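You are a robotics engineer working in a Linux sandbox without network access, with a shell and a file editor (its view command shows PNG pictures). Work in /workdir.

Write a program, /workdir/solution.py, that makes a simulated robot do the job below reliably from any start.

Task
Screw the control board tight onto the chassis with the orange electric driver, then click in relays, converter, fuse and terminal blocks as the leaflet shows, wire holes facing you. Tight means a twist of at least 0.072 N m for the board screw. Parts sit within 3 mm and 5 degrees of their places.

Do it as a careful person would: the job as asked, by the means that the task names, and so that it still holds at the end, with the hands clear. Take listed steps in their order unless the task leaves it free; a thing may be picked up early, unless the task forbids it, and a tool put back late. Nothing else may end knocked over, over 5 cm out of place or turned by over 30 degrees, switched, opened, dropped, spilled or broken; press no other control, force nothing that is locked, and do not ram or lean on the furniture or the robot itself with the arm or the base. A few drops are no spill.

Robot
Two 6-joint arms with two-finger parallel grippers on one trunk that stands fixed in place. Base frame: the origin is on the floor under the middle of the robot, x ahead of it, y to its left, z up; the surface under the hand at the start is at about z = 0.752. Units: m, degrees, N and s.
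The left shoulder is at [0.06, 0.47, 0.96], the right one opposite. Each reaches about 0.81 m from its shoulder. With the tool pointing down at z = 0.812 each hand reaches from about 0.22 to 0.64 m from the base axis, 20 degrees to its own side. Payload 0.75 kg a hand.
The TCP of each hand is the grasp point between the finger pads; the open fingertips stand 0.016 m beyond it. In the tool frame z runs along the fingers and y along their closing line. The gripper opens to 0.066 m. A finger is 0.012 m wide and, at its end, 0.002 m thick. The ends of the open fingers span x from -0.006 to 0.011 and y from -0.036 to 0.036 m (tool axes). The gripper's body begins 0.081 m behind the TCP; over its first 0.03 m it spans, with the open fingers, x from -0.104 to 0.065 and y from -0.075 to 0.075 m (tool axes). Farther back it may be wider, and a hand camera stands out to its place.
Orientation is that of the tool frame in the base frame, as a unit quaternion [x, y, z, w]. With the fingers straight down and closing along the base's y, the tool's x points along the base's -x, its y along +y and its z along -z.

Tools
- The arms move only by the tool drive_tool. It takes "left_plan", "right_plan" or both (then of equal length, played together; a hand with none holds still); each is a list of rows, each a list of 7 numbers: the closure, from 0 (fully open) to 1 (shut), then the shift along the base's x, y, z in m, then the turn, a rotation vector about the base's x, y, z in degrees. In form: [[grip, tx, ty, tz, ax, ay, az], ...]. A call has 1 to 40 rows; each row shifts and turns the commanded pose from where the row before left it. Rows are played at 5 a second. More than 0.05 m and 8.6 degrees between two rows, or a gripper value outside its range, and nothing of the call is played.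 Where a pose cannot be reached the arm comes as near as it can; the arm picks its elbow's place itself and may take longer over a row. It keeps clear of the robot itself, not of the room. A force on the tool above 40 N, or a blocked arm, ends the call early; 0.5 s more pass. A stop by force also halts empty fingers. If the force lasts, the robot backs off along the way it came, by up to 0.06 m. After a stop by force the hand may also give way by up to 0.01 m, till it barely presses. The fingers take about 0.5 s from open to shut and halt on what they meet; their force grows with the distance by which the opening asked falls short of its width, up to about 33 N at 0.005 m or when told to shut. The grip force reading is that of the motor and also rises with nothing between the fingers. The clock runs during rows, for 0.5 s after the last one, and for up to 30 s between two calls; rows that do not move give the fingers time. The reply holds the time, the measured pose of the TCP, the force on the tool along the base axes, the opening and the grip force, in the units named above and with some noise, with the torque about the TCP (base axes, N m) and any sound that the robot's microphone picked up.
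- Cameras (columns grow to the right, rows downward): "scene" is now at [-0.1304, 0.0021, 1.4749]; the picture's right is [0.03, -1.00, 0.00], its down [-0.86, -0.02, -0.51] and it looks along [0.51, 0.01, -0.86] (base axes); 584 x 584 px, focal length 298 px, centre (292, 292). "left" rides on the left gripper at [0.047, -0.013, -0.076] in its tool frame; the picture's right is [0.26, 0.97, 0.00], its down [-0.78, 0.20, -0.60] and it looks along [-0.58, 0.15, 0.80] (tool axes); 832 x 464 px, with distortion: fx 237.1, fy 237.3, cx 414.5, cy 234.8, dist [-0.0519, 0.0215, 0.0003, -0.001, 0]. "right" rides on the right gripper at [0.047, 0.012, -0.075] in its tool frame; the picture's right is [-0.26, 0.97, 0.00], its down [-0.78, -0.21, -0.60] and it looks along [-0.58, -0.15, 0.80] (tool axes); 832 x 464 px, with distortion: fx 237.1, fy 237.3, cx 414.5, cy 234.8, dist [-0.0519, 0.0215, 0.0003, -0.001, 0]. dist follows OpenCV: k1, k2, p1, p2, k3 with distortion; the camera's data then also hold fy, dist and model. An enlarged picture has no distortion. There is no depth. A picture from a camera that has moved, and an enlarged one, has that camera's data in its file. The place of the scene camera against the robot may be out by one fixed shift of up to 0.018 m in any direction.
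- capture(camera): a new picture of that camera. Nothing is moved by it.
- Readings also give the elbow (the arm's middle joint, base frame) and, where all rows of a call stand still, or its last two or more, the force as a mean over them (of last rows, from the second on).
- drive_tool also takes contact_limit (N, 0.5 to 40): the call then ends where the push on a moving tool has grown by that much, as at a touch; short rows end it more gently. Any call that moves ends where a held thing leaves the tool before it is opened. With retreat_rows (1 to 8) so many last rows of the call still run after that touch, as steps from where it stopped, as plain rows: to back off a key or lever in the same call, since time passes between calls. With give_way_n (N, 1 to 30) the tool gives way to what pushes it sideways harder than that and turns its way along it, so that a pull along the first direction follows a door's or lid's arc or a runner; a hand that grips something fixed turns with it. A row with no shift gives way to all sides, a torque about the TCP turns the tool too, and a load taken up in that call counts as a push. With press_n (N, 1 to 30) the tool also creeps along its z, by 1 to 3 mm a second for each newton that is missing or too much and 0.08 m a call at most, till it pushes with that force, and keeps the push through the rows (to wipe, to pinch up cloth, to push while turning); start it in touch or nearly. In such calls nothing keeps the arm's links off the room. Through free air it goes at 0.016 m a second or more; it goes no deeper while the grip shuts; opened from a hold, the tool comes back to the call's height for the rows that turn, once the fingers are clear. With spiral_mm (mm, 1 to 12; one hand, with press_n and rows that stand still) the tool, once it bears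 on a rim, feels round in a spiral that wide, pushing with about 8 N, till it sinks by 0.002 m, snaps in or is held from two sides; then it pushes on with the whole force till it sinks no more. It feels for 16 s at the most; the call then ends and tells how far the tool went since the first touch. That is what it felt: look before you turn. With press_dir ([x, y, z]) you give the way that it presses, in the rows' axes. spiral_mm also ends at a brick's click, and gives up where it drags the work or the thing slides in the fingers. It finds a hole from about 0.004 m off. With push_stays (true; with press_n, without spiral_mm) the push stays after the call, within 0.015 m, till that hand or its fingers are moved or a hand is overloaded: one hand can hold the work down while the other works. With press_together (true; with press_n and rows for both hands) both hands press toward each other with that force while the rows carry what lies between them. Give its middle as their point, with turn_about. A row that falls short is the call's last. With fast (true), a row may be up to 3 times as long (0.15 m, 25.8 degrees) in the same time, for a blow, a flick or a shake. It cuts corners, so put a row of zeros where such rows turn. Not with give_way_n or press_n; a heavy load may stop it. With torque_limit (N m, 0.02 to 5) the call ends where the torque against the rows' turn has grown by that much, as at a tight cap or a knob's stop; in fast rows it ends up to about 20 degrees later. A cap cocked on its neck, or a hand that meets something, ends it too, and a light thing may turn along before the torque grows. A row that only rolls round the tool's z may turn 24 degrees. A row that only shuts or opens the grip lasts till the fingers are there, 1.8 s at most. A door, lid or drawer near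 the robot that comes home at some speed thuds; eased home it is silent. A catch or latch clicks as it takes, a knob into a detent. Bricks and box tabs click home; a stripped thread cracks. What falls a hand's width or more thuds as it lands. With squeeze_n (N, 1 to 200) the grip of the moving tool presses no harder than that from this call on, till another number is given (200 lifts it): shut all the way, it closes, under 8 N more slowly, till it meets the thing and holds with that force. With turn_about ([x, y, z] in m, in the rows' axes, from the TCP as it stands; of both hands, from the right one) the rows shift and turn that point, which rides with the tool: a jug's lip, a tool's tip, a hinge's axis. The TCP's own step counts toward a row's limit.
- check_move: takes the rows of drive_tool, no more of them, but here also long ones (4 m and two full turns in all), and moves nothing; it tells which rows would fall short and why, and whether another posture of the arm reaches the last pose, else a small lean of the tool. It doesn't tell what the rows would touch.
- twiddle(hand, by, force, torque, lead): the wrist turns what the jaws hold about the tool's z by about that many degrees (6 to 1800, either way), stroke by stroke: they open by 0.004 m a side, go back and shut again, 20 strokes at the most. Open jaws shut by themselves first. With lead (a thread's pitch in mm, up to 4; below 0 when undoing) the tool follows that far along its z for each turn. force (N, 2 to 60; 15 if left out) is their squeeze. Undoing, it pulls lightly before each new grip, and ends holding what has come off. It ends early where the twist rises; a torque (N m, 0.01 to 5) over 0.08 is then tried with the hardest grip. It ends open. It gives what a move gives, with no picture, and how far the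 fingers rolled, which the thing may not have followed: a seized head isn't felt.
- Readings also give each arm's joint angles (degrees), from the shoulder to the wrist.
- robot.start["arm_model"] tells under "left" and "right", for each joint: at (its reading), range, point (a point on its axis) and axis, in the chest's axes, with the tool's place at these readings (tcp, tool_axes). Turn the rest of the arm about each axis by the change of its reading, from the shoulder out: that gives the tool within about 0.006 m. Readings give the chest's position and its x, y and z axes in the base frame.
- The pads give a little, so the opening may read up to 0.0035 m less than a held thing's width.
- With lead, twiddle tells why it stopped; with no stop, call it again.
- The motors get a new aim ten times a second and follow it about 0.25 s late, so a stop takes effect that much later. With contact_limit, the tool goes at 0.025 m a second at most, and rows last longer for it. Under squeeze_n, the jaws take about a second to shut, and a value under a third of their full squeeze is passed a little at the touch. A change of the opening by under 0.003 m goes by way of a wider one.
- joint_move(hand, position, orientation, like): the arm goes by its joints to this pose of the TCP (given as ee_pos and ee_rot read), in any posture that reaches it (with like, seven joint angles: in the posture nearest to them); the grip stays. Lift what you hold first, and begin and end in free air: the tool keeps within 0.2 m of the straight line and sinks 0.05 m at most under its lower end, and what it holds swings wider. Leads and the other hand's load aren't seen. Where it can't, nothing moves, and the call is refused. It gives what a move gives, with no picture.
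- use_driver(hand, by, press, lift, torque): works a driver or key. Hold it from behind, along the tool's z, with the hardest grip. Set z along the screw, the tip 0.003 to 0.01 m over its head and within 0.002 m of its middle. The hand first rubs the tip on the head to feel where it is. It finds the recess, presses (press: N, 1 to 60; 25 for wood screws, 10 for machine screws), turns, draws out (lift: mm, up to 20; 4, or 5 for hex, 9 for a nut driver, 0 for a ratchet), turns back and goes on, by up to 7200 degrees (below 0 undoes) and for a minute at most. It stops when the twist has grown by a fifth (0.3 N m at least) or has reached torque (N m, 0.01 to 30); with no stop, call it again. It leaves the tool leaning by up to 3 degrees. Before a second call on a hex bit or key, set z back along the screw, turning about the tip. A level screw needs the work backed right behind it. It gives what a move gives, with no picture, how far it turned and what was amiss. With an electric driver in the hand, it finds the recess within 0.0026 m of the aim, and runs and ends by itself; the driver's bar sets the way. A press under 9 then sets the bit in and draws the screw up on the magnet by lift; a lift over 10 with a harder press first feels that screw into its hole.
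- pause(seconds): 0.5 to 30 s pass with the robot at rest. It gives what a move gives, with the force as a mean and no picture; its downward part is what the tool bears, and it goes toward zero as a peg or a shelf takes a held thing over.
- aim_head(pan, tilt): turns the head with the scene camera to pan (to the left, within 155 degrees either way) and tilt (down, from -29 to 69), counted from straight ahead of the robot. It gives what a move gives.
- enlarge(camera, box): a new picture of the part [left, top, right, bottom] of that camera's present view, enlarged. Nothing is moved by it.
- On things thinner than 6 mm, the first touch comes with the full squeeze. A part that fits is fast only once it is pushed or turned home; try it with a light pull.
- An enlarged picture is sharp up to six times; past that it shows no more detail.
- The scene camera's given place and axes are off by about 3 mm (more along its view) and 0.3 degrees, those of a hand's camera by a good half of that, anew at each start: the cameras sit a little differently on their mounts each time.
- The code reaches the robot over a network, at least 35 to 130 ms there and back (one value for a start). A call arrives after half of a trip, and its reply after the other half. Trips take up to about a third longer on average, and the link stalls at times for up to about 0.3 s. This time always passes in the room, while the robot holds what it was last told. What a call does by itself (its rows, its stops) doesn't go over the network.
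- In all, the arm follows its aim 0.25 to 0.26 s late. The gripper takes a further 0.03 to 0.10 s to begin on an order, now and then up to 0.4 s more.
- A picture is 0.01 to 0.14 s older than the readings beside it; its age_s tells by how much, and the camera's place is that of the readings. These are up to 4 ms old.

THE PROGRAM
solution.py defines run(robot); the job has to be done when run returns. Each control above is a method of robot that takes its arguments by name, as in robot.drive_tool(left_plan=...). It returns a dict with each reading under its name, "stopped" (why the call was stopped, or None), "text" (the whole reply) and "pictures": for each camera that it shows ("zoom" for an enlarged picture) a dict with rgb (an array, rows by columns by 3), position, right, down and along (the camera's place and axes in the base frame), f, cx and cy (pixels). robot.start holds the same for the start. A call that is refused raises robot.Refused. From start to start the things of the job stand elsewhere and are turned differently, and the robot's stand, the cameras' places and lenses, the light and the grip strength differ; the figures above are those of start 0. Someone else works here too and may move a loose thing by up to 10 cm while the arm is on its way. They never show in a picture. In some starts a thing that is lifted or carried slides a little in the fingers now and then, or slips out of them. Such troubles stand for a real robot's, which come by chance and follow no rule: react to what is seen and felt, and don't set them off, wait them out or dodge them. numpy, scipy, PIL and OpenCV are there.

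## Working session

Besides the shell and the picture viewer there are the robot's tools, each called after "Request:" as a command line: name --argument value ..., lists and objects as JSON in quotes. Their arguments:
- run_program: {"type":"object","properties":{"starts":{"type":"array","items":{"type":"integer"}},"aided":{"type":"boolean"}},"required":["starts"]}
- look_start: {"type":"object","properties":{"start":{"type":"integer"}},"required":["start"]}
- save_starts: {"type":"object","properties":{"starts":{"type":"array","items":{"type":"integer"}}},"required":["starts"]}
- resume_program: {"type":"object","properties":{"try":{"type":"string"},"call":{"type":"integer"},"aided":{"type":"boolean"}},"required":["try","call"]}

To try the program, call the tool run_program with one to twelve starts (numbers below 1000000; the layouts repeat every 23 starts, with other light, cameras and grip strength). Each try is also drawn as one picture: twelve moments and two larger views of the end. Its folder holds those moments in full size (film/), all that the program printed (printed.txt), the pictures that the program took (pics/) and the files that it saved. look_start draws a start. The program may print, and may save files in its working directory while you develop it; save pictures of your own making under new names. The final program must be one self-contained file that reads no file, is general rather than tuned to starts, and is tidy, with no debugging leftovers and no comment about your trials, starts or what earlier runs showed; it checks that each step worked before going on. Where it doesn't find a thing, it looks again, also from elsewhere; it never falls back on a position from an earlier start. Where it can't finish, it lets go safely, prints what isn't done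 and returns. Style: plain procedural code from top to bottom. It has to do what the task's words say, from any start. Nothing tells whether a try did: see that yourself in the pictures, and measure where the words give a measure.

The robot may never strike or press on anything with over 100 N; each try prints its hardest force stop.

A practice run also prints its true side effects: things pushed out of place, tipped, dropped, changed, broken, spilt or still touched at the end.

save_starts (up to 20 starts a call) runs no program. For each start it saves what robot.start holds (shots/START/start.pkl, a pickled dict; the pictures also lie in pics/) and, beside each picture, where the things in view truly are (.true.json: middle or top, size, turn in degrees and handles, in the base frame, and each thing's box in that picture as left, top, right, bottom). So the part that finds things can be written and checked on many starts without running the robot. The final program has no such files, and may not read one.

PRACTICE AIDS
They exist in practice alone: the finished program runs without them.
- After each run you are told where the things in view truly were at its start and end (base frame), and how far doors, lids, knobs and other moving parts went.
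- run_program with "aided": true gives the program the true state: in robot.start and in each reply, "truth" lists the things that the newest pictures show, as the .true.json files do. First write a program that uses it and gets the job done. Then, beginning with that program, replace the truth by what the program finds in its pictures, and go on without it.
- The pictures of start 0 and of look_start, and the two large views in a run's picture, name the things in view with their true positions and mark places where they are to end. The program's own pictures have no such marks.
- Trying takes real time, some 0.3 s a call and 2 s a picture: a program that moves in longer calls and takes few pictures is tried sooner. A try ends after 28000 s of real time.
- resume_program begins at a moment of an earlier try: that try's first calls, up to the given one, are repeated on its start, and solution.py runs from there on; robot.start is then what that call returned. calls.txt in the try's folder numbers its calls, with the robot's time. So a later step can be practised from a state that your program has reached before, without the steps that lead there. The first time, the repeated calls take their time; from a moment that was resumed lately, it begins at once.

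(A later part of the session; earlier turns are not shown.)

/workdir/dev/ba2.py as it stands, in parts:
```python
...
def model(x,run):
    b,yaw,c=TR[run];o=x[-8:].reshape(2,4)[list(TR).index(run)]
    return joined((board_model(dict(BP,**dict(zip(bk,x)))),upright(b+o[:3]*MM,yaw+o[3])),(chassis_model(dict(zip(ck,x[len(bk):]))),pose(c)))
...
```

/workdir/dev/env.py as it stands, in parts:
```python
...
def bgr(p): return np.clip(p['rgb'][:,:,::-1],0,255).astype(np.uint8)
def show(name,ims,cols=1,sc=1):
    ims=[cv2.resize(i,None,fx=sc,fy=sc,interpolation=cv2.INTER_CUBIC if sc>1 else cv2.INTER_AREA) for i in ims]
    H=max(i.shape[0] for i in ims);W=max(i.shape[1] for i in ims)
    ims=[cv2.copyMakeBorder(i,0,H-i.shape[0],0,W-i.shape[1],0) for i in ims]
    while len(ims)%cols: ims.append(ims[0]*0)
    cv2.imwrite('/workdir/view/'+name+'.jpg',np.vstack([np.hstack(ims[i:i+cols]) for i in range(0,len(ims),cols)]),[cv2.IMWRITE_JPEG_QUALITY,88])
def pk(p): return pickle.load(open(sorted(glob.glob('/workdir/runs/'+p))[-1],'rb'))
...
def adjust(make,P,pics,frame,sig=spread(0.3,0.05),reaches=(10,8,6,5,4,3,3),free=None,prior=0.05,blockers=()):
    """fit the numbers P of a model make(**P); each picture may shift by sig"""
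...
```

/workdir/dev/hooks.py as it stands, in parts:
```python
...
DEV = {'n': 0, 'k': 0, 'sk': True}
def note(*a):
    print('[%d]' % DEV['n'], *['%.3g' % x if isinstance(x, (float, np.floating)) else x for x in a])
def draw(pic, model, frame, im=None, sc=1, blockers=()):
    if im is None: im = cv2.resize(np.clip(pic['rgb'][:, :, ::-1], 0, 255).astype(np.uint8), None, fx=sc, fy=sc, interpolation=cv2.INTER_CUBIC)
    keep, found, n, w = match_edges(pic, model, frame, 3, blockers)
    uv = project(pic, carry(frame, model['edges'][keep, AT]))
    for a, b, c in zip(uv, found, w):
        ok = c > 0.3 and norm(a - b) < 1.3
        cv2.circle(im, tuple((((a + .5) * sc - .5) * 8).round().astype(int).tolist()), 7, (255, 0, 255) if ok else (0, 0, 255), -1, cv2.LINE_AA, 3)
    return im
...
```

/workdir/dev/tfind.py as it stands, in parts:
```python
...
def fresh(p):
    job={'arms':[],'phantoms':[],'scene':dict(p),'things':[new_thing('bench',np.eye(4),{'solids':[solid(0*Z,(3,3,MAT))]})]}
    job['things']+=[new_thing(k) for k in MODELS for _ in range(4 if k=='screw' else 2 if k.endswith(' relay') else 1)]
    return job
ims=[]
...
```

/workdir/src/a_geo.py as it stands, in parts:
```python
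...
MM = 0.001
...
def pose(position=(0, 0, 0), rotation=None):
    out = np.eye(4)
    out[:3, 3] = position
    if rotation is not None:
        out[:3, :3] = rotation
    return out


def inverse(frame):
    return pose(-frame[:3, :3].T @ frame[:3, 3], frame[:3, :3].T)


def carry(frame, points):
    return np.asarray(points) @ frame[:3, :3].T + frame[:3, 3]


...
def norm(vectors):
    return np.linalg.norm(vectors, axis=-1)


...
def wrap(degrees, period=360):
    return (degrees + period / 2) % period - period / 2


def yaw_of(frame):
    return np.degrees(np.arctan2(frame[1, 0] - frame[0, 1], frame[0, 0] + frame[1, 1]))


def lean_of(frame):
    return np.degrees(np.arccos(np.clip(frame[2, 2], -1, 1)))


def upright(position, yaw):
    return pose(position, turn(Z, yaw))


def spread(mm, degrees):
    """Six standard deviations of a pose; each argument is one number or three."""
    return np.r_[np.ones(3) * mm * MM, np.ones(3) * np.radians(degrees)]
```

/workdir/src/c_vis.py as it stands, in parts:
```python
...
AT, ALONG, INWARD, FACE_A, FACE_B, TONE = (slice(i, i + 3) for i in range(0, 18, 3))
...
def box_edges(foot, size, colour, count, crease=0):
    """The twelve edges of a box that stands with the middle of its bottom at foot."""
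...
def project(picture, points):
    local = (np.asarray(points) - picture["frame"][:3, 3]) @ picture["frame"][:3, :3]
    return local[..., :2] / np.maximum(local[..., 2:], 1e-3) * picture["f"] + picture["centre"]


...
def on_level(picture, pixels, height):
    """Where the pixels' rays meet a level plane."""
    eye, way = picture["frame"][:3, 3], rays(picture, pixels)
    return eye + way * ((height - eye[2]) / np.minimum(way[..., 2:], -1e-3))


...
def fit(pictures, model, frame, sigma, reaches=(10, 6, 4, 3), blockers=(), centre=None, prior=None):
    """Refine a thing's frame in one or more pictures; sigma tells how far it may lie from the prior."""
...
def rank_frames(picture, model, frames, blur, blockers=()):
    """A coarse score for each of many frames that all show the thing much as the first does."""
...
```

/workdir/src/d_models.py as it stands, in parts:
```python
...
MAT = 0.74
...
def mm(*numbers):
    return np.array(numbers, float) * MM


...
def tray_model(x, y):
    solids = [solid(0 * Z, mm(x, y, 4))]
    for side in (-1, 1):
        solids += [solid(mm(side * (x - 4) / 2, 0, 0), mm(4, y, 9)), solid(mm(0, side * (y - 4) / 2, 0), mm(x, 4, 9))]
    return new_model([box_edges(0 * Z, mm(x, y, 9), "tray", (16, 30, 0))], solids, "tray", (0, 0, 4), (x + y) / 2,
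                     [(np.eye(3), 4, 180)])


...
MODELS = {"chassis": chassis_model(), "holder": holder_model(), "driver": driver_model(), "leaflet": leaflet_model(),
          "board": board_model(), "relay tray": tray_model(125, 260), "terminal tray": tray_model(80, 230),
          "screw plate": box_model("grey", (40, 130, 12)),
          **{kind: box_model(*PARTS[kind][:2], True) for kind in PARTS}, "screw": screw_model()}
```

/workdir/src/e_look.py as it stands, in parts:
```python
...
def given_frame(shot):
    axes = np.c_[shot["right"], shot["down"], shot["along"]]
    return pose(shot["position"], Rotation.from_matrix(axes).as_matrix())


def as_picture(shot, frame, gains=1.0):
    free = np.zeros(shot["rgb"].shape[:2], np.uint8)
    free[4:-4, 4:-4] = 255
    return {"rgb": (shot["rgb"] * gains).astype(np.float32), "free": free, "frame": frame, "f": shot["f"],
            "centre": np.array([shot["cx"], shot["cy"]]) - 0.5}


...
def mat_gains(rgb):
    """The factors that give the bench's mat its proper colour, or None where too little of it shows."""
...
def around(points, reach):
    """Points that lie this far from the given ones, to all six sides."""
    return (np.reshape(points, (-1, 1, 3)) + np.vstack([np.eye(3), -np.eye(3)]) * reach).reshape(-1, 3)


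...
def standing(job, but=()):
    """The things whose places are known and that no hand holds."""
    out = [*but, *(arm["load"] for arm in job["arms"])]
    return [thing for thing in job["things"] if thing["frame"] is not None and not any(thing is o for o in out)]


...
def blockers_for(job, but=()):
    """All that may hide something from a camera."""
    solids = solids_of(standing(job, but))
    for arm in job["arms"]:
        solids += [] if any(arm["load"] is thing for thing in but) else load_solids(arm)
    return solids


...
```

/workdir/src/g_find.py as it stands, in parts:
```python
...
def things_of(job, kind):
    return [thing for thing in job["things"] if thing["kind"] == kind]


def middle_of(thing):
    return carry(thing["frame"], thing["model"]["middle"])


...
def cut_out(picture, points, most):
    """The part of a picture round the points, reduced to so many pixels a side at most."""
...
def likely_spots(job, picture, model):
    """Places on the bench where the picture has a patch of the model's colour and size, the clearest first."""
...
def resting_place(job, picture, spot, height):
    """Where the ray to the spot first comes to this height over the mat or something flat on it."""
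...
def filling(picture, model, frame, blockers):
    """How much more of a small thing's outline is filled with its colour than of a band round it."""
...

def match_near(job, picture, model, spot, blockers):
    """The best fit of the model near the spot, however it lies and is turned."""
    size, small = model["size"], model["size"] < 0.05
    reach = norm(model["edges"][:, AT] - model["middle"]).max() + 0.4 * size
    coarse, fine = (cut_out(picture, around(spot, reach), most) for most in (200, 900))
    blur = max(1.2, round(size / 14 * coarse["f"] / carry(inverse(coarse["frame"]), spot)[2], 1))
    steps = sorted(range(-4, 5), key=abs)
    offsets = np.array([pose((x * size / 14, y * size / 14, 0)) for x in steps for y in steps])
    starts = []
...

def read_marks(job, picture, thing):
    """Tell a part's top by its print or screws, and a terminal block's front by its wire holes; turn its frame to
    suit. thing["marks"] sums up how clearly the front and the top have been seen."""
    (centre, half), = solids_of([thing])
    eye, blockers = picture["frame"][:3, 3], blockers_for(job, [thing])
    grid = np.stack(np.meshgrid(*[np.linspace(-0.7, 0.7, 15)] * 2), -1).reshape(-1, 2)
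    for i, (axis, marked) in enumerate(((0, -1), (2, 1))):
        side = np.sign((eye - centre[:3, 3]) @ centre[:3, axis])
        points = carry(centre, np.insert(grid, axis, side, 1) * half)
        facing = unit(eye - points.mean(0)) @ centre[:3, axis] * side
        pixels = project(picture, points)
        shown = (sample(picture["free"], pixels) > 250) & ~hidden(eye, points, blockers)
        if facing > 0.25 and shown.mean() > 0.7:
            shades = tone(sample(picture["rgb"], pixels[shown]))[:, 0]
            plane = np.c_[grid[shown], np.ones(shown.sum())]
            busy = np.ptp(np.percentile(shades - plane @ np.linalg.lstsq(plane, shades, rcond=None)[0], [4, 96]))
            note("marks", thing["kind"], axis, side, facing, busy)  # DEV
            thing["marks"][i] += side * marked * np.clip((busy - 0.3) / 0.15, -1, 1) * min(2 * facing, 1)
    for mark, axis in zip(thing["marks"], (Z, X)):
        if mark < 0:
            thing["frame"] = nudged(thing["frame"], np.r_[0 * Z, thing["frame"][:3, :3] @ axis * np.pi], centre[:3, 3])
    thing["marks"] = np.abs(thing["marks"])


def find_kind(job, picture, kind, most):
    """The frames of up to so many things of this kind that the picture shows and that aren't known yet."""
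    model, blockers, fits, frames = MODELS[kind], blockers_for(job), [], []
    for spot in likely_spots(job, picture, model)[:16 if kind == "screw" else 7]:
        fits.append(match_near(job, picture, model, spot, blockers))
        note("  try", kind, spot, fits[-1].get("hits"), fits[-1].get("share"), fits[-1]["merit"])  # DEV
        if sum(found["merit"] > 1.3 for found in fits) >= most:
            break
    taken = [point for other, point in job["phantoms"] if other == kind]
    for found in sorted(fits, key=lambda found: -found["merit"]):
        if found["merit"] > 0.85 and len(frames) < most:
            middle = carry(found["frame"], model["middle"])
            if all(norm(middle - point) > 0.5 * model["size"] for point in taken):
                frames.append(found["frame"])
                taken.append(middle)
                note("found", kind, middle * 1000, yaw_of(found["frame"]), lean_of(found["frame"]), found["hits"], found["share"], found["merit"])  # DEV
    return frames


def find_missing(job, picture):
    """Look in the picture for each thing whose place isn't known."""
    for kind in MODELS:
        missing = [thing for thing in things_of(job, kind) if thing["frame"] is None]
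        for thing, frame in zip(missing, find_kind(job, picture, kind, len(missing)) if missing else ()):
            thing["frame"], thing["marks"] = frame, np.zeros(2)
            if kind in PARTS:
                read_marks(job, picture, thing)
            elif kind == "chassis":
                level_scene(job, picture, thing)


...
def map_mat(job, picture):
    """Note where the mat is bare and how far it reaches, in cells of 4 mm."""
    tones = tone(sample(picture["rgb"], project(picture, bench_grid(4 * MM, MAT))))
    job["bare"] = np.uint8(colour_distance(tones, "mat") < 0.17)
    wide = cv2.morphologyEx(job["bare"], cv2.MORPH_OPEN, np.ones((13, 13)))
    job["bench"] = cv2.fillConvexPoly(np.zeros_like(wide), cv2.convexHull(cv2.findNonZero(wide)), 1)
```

View /workdir/view/a.jpg

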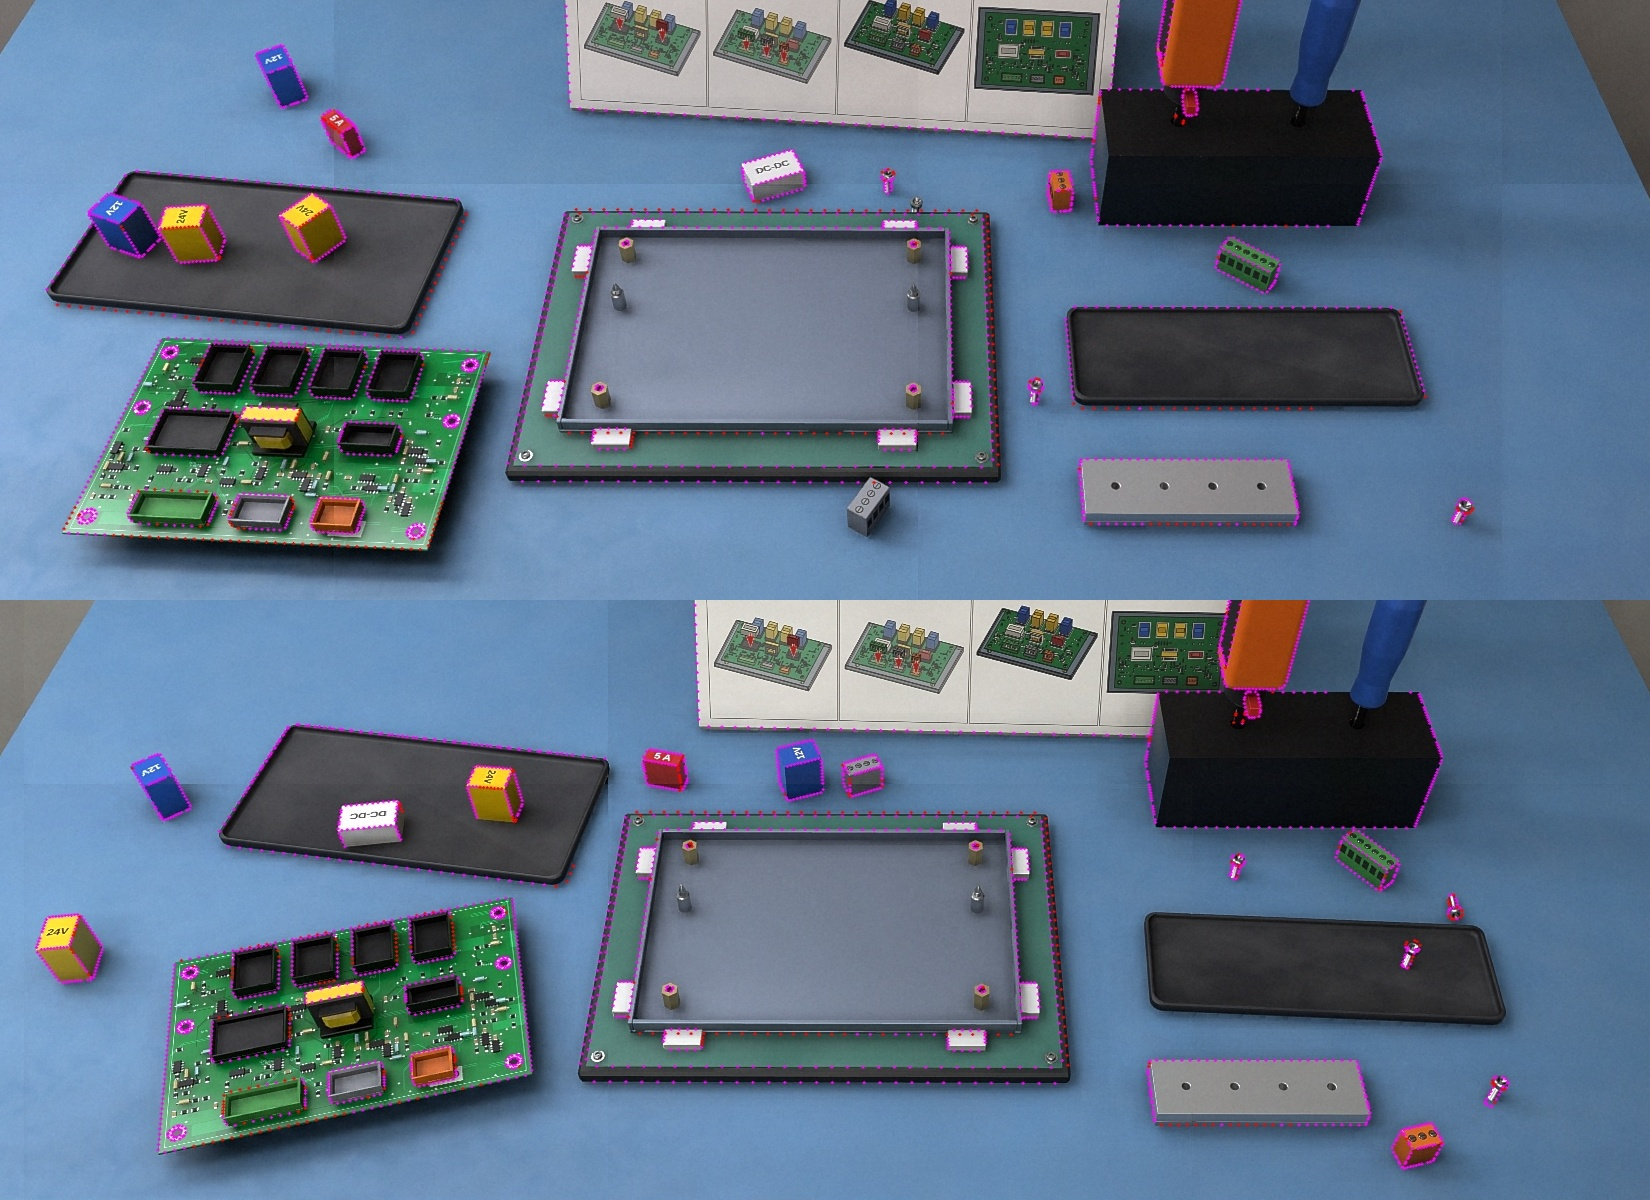

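```bash
cd /workdir; python3 - <<'E'
s=open('src/g_find.py').read()
a=s.index('def match_near');b=s.index('def read_marks')
s=s[:a]+'''def rough_frames(job, picture, model, spot, blockers):
    """The few ways of lying near the spot that suit the picture best."""
    size = model["size"]
    blur = max(1.2, round(size / 14 * picture["f"] / carry(inverse(picture["frame"]), spot)[2], 1))
    steps = sorted(range(-4, 5), key=abs)
    offsets = np.array([pose((x * size / 14, y * size / 14, 0)) for x in steps for y in steps])
    starts = []
    for rotation, height, period in model["rests"]:
        level = on_level(picture, project(picture, spot), MAT + height * MM)
        middle = resting_place(job, picture, spot, height * MM) if size < 0.05 else level
        ranked = []
        for yaw in range(0, period, 12):
            frames = offsets @ upright(middle, wrap(yaw, period)) @ pose(rotation=rotation) @ pose(-model["middle"])
            scores = rank_frames(picture, model, frames, blur, blockers)
            ranked.append((scores.max(), frames[scores.argmax()]))
        starts += sorted(ranked, key=lambda entry: -entry[0])[:period // 90 + 2]
    least = max(0.1, 0.6 * max(score for score, _ in starts))
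    return [fit([picture], model, frame, spread((size * 100, size * 100, 0.05), (0.3, 0.3, 10)),
                (round(2 * blur) + 1, 4, 3), blockers, carry(frame, model["middle"]))["frame"]
            for score, frame in starts if score > least]


def match_near(job, pictures, model, spot, blockers):
    """The best fit of the model near the spot in the first picture, however it lies; the others are witnesses."""
    small = model["size"] < 0.05
    room = around(spot, norm(model["edges"][:, AT] - model["middle"]).max() + 0.5 * model["size"])
    views = [cut_out(picture, room, 260 if small else 900) for picture in pictures]
    raised_up = model["colour"] in ("steel", "board", "orange") and not small
    sigma = spread(5, (1.5, 1.5, 8)) if raised_up else spread((2, 2, 0.05), (0.2, 0.2, 8))
    best = {"merit": 0}
    for frame in rough_frames(job, cut_out(pictures[0], room, 110 if small else 260), model, spot, blockers):
        fits = []
        for view in views:
            start = fits[0]["frame"] if fits else frame
            found = fit([view], model, start, sigma, (6, 4, 3) if small else (10, 7, 5, 4, 3), blockers,
                        carry(start, model["middle"]))
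            extra = filling(view, model, found["frame"], blockers) if small else 0.35
            fits.append(dict(found, merit=found["hits"] / (found["shown"] + 6) + extra))
        found = dict(fits[0], merit=np.average([each["merit"] for each in fits],
                                               weights=[min(each["shown"], 20) + 1 for each in fits]))
        best = max(best, found, key=lambda each: each["merit"])
    return best


'''+s[b:]
s=s.replace("match_near(job, picture, model, spot, blockers))","match_near(job, [picture], model, spot, blockers))")
s=s.replace('[:16 if kind == "screw" else 7]','[:18 if model["size"] < 0.05 else 5]')
s=s.replace('''    taken = [point for other, point in job["phantoms"] if other == kind]
''','''    taken = [point for other, point in job["phantoms"] if other == kind]
    taken += [middle_of(thing) for thing in standing(job) if thing["model"].get("colour") == model["colour"]]
''')
s=s.replace('found["merit"] > 1.3 for','found["merit"] > 1.2 for')
open('src/g_find.py','w').write(s)
s=open('src/d_models.py').read()
s=s.replace('[box_edges(0 * Z, mm(x, y, 9), "tray", (16, 30, 0))]','[box_edges(Z * MM, mm(x - 2, y - 1.5, 7.5), "tray", (16, 30, 0))]')
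open('src/d_models.py','w').write(s)
E
python3 dev/tfind.py runs/010_start{1,2,6,11}/pano.pkl & python3 dev/tfind.py runs/010_start{12,17,23,44}/pano.pkl; wait; cat > dev/merits.sh <<'E'
for k in chassis holder driver leaflet board "relay tray" "terminal tray" "screw plate" "blue" yellow converter fuse green grey orange "screw \["; do echo $k $(grep -h "found $k" /tmp/find_*.txt | awk '{print $NF}' | sort -n | head -7) "| rejected" $(grep -h "try $k" /tmp/find_*.txt | awk '$NF<=0.85{print $NF}' | sort -rn | head -4); done
E
bash dev/merits.sh
```

```text
010_start12 | 4.7s | [ 7.9  3.2 -0. ] | MISSING relay tray | MISSING terminal tray | screw [ 3.7 -3.3 -4. ] yaw 0 lean 0/0 [0. 0.]
010_start17 | 4.4s | [ 3.5 -3.8 -0. ] | MISSING relay tray | MISSING terminal tray | MISSING screw | yellow relay [ 3.9  1.7 -3.5] yaw 0 lean 0/0 [0.68 1.  ] | converter [ 3.8  2.5 -4. ] yaw 0 lean 0/0 [1. 1.] | grey terminal block [-0.4  0.   0. ] yaw -0 lean 0/0 [0.5 1. ] | screw [103.8  29.3  -0. ] yaw 0 lean 0/0 [0. 0.] | screw [ 0.  -1.5 -6.3] yaw 0 lean 82/0 [0. 0.]
010_start23 | 4.0s | [-3.1 -1.7 -0. ] | MISSING relay tray | MISSING terminal tray | yellow relay [ 5.   3.2 -3.5] yaw -0 lean 0/0 [1. 1.] | grey terminal block [-0.4 -0.6 -0. ] yaw -0 lean 0/0 [0. 1.] | screw [  11.8 -120.9   -0. ] yaw 0 lean 0/0 [0. 0.]
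010_start44 | 4.9s | [ 0.4 -5.3 -0. ] | MISSING relay tray | MISSING terminal tray | yellow relay [4.4 0.1 0.5] yaw 0 lean 0/0 [0. 1.] | converter [ 6.4  1.2 -4. ] yaw -1 lean 0/0 [1. 1.] | green terminal block [-0.3 -2.5 -0. ] yaw -0 lean 0/0 [0. 1.] | orange terminal block [-4.   0.4 -0. ] yaw 180 lean 0/0 [0. 1.] | screw [-4.8  1.6  0. ] yaw 0 lean 0/0 [0. 0.] | screw [ 4.5 -3.2 -6.3] yaw 0 lean 82/0 [0. 0.]
010_start1 | 4.1s | [ 8.  -1.6 -0. ] | MISSING relay tray | MISSING terminal tray | MISSING screw | converter [ 4.7  2.6 -4. ] yaw 1 lean 0/0 [0. 1.] | green terminal block [ 3.4 -1.6 -4. ] yaw 0 lean 0/0 [1. 1.] | grey terminal block [-0.4  0.1 -0. ] yaw 0 lean 0/0 [0. 1.] | orange terminal block [-1.3 -0.6 -0. ] yaw 179 lean 0/0 [0. 1.]
010_start2 | 4.2s | [-0.4 -5.7 -0. ] | MISSING relay tray | MISSING terminal tray | blue relay [ 2.5  2.7 -3.5] yaw 0 lean 0/0 [1. 1.] | yellow relay [ 2.3  2.6 -3.5] yaw -0 lean 0/0 [1. 1.] | yellow relay [-0.5  1.   0.5] yaw 4 lean 0/0 [0.69 1.  ] | green terminal block [-1.7 -1.  -0. ] yaw -179 lean 0/0 [0. 1.] | orange terminal block [-1.4 -0.4 -0. ] yaw 1 lean 0/0 [0. 1.] | screw [101.2  45.1   3. ] yaw 0 lean 0/81 [0. 0.] | screw [358.2 776.4  -6.3] yaw 0 lean 82/0 [0. 0.] | screw [ 3.1 -4.7 -3.3] yaw 0 lean 82/81 [0. 0.]
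010_start6 | 5.2s | [ 1.5 -4.2 -0. ] | MISSING relay tray | MISSING terminal tray | blue relay [ 5.2  2.4 -3.5] yaw -0 lean 0/0 [1. 1.] | blue relay [ 4.6  2.7 -3.5] yaw -0 lean 0/0 [1. 1.] | yellow relay [ 5.3  1.7 -3.5] yaw 1 lean 0/0 [1. 1.] | converter [14.6 10.1  0. ] yaw 1 lean 0/0 [0.79 1.  ] | fuse [ 5.3  1.2 -4. ] yaw 0 lean 0/0 [0.83 1.  ]
010_start11 | 5.6s | [ 2.3  2.2 -0. ] | MISSING relay tray | MISSING terminal tray | blue relay [ 3.3  2.1 -3.5] yaw -0 lean 0/0 [1. 1.] | yellow relay [ 3.1  2.1 -3.5] yaw -0 lean 0/0 [0.52 1.  ] | yellow relay [ 2.6  2.7 -3.5] yaw 0 lean 0/0 [0.78 1.  ] | orange terminal block [ 0.  -0.7 -0. ] yaw -1 lean 0/0 [0. 1.] | screw [ 6.6 -0.6 -6.3] yaw 0 lean 82/0 [0. 0.] | screw [358.5 685.5  -6.3] yaw 0 lean 82/0 [0. 0.]
chassis 1.04 1.08 1.1 1.11 1.13 1.15 1.16 | rejected 0.531 0.502 0.489 0.486
holder 1.18 1.22 1.25 1.26 1.26 1.28 1.28 | rejected 0.668 0.649 0.645
driver 1.21 1.21 1.23 1.28 1.28 1.28 1.29 | rejected
leaflet 1.02 1.02 1.02 1.05 1.06 1.07 1.07 | rejected
board 1.16 1.17 1.17 1.19 1.2 1.22 1.27 | rejected
relay tray | rejected 0 0 0 0
terminal tray | rejected 0 0 0 0
screw plate 1.08 1.21 1.21 1.23 1.23 1.24 1.25 | rejected 0.797 0.787 0.772 0.772
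blue 1.64 1.67 1.72 1.75 1.77 1.77 1.77 | rejected
yellow 1.45 1.47 1.53 1.57 1.62 1.66 1.68 | rejected
converter 0.866 1.29 1.34 1.36 1.44 1.45 1.45 | rejected 0.274 0.246 0.135 0.124
fuse 1.31 1.37 1.52 1.54 1.59 1.62 1.73 | rejected
green 1.63 1.64 1.66 1.67 1.68 1.7 1.73 | rejected
grey 1.37 1.41 1.52 1.56 1.56 1.68 1.71 | rejected 0.773 0.741 0.733 0.665
orange 1.55 1.57 1.58 1.61 1.61 1.62 1.64 | rejected
screw \[ 0.946 0.964 0.991 1.01 1.03 1.03 1.04 | rejected 0.841 0.838 0.804 0.796
```

```bash
cd /workdir; python3 - <<'E'
s=open('src/g_find.py').read()
s=s.replace("steps = sorted(range(-4, 5), key=abs)","steps = sorted(range(-6, 7), key=abs)")
a=s.index('def find_kind');b=s.index('def find_missing')
s=s[:a]+'''def find_kind(job, picture, kind, most):
    """The frames of up to so many things of this kind that the picture shows and that aren't known yet."""
    model, blockers, fits, chosen = MODELS[kind], blockers_for(job), [], []
    known = [point for other, point in job["phantoms"] if other == kind]
    known += [middle_of(thing) for thing in standing(job) if thing["model"].get("colour") == model["colour"]]
    for spot in likely_spots(job, picture, model)[:18 if model["size"] < 0.05 else 5]:
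        fits.append(match_near(job, [picture], model, spot, blockers))
        note("  try", kind, spot, fits[-1].get("hits"), fits[-1].get("share"), fits[-1]["merit"])  # DEV
        chosen, taken = [], list(known)
        for found in sorted((found for found in fits if found["merit"] > 0.85), key=lambda found: -found["merit"]):
            middle = carry(found["frame"], model["middle"])
            if len(chosen) < most and all(norm(middle - point) > 0.55 * model["size"] for point in taken):
                chosen.append(found)
                taken.append(middle)
        if len(chosen) == most and chosen[-1]["merit"] > 1.2:
            break
    for found in chosen:  # DEV
        note("found", kind, carry(found["frame"], model["middle"]) * 1000, yaw_of(found["frame"]), lean_of(found["frame"]), found["hits"], found["share"], found["merit"])  # DEV
    return [found["frame"] for found in chosen]


'''+s[b:]
open('src/g_find.py','w').write(s)
s=open('src/d_models.py').read()
s=s.replace('[box_edges(Z * MM, mm(x - 2, y - 1.5, 7.5), "tray", (16, 30, 0))]','[box_edges(0 * Z, mm(x, y, 9), "tray", (16, 30, 0))]').replace("tray_model(125, 260)","tray_model(121, 257)").replace("tray_model(80, 230)","tray_model(77, 228)")
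open('src/d_models.py','w').write(s)
E
cat >> dev/tfind.py <<'E'
    for t in things_of(job,'screw'):
        if t['frame'] is not None:
            v=cut_out(p,around(middle_of(t),.008),500);ims.append(cv2.resize(draw(v,t['model'],t['frame'],None,4),(190,190)));cv2.putText(ims[-1],'%s %d'%(f.split('/')[-2][9:],lean_of(t['frame'])),(2,14),0,.5,(0,255,255))
show('screws_'+sys.argv[1].split('/')[-2],ims,8)
E
python3 dev/tfind.py runs/010_start{1,2,6,11}/pano.pkl & python3 dev/tfind.py runs/010_start{12,17,23,44}/pano.pkl; wait; bash dev/merits.sh | grep "tray\|screw"; python3 -c "
import cv2,numpy as np;cv2.imwrite('view/a.jpg',np.vstack([cv2.imread('view/screws_010_start%d.jpg'%i) for i in (1,12)]))"
```

```text
010_start12 | 7.2s | [ 7.9  3.2 -0. ]
010_start17 | 6.9s | [ 3.3 -3.8  0. ] | grey terminal block [-0.2  0.   0. ] yaw -0 lean 0/0 [0.5 1. ] | screw [100.6  31.3   4. ] yaw 0 lean 0/0 [0. 0.] | screw [ 0.2 -1.5 -6.3] yaw 0 lean 82/0 [0. 0.] | screw [445.4 891.   -6.3] yaw 0 lean 82/0 [0. 0.]
010_start23 | 7.4s | [-3.  -1.7 -0. ] | grey terminal block [-0.6 -0.6 -0. ] yaw -0 lean 0/0 [0. 1.] | screw [  11.6 -120.9   -0. ] yaw 0 lean 0/0 [0. 0.]
010_start44 | 7.2s | [ 0.4 -5.3 -0. ] | yellow relay [4.4 0.1 0.5] yaw 0 lean 0/0 [0. 1.] | green terminal block [-0.3 -2.5 -0. ] yaw -0 lean 0/0 [0. 1.] | orange terminal block [-4.   0.4 -0. ] yaw 180 lean 0/0 [0. 1.] | screw [-4.8  1.6 -0. ] yaw 0 lean 0/0 [0. 0.] | screw [ 4.5 -3.2 -6.3] yaw 0 lean 82/0 [0. 0.]
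010_start1 | 6.1s | [ 8.  -1.6 -0. ] | MISSING screw | grey terminal block [-0.3  0.1 -0. ] yaw 0 lean 0/0 [0. 1.] | orange terminal block [-1.3 -0.6 -0. ] yaw 179 lean 0/0 [0. 1.]
010_start2 | 6.9s | [-1.3 -5.8 -0. ] | MISSING terminal tray | yellow relay [0.4 1.1 0.5] yaw 4 lean 0/0 [0.69 1.  ] | green terminal block [-0.8 -0.9 -0. ] yaw -179 lean 0/0 [0. 1.] | orange terminal block [-0.5 -0.4 -0. ] yaw 1 lean 0/0 [0. 1.] | screw [102.1  45.1   3. ] yaw 0 lean 0/81 [0. 0.] | screw [ 4.  -4.6 -3.3] yaw 0 lean 82/81 [0. 0.]
010_start6 | 9.6s | [ 1.5 -4.2 -0. ] | MISSING relay tray | blue relay [ 5.2  2.4 -3.5] yaw -0 lean 0/0 [1. 1.] | blue relay [ 4.6  2.8 -3.5] yaw -0 lean 0/0 [1. 1.] | yellow relay [ 5.2  1.8 -3.5] yaw 1 lean 0/0 [1. 1.] | converter [14.6 10.1  0. ] yaw 1 lean 0/0 [0.79 1.  ] | fuse [ 5.3  1.2 -4. ] yaw 0 lean 0/0 [0.83 1.  ]
010_start11 | 9.4s | [ 2.   1.8 -0. ] | orange terminal block [ 0.3 -0.3 -0. ] yaw -1 lean 0/0 [0. 1.] | screw [ 6.9 -0.2 -6.3] yaw 0 lean 82/0 [0. 0.] | screw [ 383.8 -506.4   -6.3] yaw 0 lean 82/13 [0. 0.]
relay tray 0.881 0.942 0.943 0.983 1.01 1.08 1.25 | rejected 0.844 0.83 0.809 0.806
terminal tray 0.873 0.972 0.983 1.01 1.06 1.09 1.14 | rejected 0.83 0.819 0.799 0.799
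screw plate 1.08 1.21 1.21 1.23 1.23 1.24 1.25 | rejected 0.75 0.683 0.662 0.628
screw \[ 0.881 0.918 0.934 0.946 0.991 1.01 1.03 | rejected 0.848 0.841 0.836 0.824
```

View /workdir/view/a.jpg

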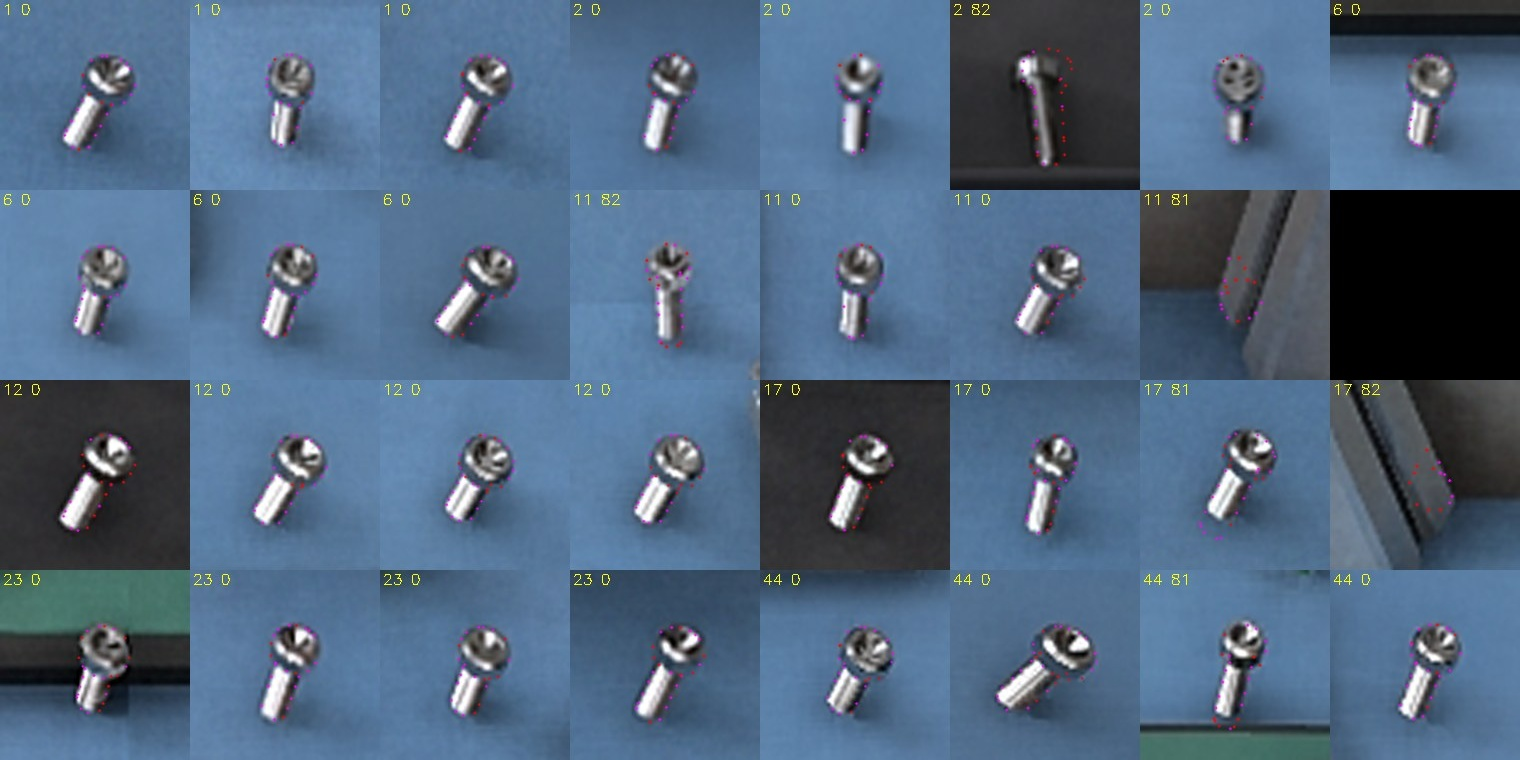

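```bash
cd /workdir; grep -h "try screw \[" /tmp/find_010_start1.txt | cut -c5-100 | head -8; echo; grep -h "try screw \[" /tmp/find_010_start17.txt | cut -c5-100 | head -7; echo;  grep -h "try screw \[" /tmp/find_010_start11.txt | cut -c5-100 | head -9; grep -h "try conv" /tmp/find_010_start6.txt | head -3;  python3 - <<'E'
import sys;sys.argv=['x']
src=open('/workdir/dev/tfind.py').read();exec(src[:src.index('ims=[]')])
R=[];T=[];ims=[]
for s in (1,6,12,17,23,44):
    d=pk('010_start%d/pano.pkl'%s);g=mat_gains(d['big']['rgb']);p=as_picture(d['big'],given_frame(d['big']),g)
    job=fresh(p);job['things']=job['things'][:8]
    with contextlib.redirect_stdout(io.StringIO()): map_mat(job,p);find_missing(job,p)
    for k,L in (('relay tray',R),('terminal tray',T)):
        f=things_of(job,k)[0]['frame']
        if f is not None: L.append((p,f))
    for ss,pt,r in ((1,(.38,.06,.75),.025),(1,(.455,-.42,.75),.04),(17,(.52,-.39,.745),.02),(6,(.51,.41,.75),.05),(12,(.56,.03,.745),.03)):
        if ss==s: ims.append(cv2.resize(bgr(cut_out(p,around(pt,r),600)),(300,300),interpolation=cv2.INTER_CUBIC))
def mk(x,y,z0,h): return {'edges':box_edges(Z*z0*MM,mm(x,y,h),'tray',(16,30,0))}
for L,P in ((R,dict(x=123,y=258,z0=1,h=7)),(T,dict(x=78,y=228,z0=1,h=7))): adjust(mk,P,[a for a,b in L],[b for a,b in L],spread((3,3,.01),(.01,.01,2)),free=['x','y','h'])
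show('a',ims,5)
E
```

```text
  try screw [ 0.46 -0.41  0.75] 18 0.75 1.01
  try screw [ 0.44 -0.44  0.75] 21 0.84 1.13
  try screw [ 0.48 -0.16  0.75] 13 0.65 0.612
  try screw [ 0.38 -0.09  0.75] 17 0.85 1.05
  try screw [0.38 0.06 0.75] 14 0.56 0.841
  try screw [0.58 0.2  0.75] 14 0.667 0.527
  try screw [ 0.48 -0.21  0.75] 7 0.467 0.418
  try screw [0.58 0.31 0.75] 16 0.762 0.584

  try screw [0.97 0.64 0.75] 6 0.429 0.918
  try screw [ 0.97 -0.55  0.75] 7 0.389 0.874
  try screw [ 0.47 -0.34  0.75] 16 0.696 1.26
  try screw [ 0.54 -0.24  0.75] 21 0.808 1.12
  try screw [ 0.36 -0.37  0.75] 22 0.786 1.08
  try screw [ 0.51 -0.38  0.75] 15 0.682 0.836
  try screw [0.55 0.38 0.75] 13 0.812 0.653

  try screw [0.97 0.7  0.75] 8 0.4 0.641
  try screw [ 0.97 -0.5   0.75] 11 0.611 0.881
  try screw [0.63 0.02 0.75] 17 0.708 1.06
  try screw [ 0.34 -0.33  0.75] 15 0.625 0.991
  try screw [ 0.43 -0.08  0.75] 17 0.85 1.05
  try screw [0.56 0.58 0.75] 7 0.7 0.566
  try screw [ 0.6  -0.    0.75] 10 0.833 0.786
  try screw [0.49 0.35 0.75] 24 0.857 0.697
  try screw [ 0.43 -0.11  0.75] 17 0.654 0.611
[0]   try converter [0.52 0.41 0.75] 28 0.359 0.866
[0]   try converter [0.7  0.17 0.75] 13 0.191 0.117
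[0]   try converter [ 0.36 -0.51  0.75] 14 0.233 0.232
{'x': 129.92, 'y': 262.3, 'h': 1.82} [0.64 0.97 0.7  0.85 0.7 ]
{'x': 76.56, 'y': 230.6, 'h': 4.9} [0.86 0.97 0.97 0.97 0.97 0.97]
```

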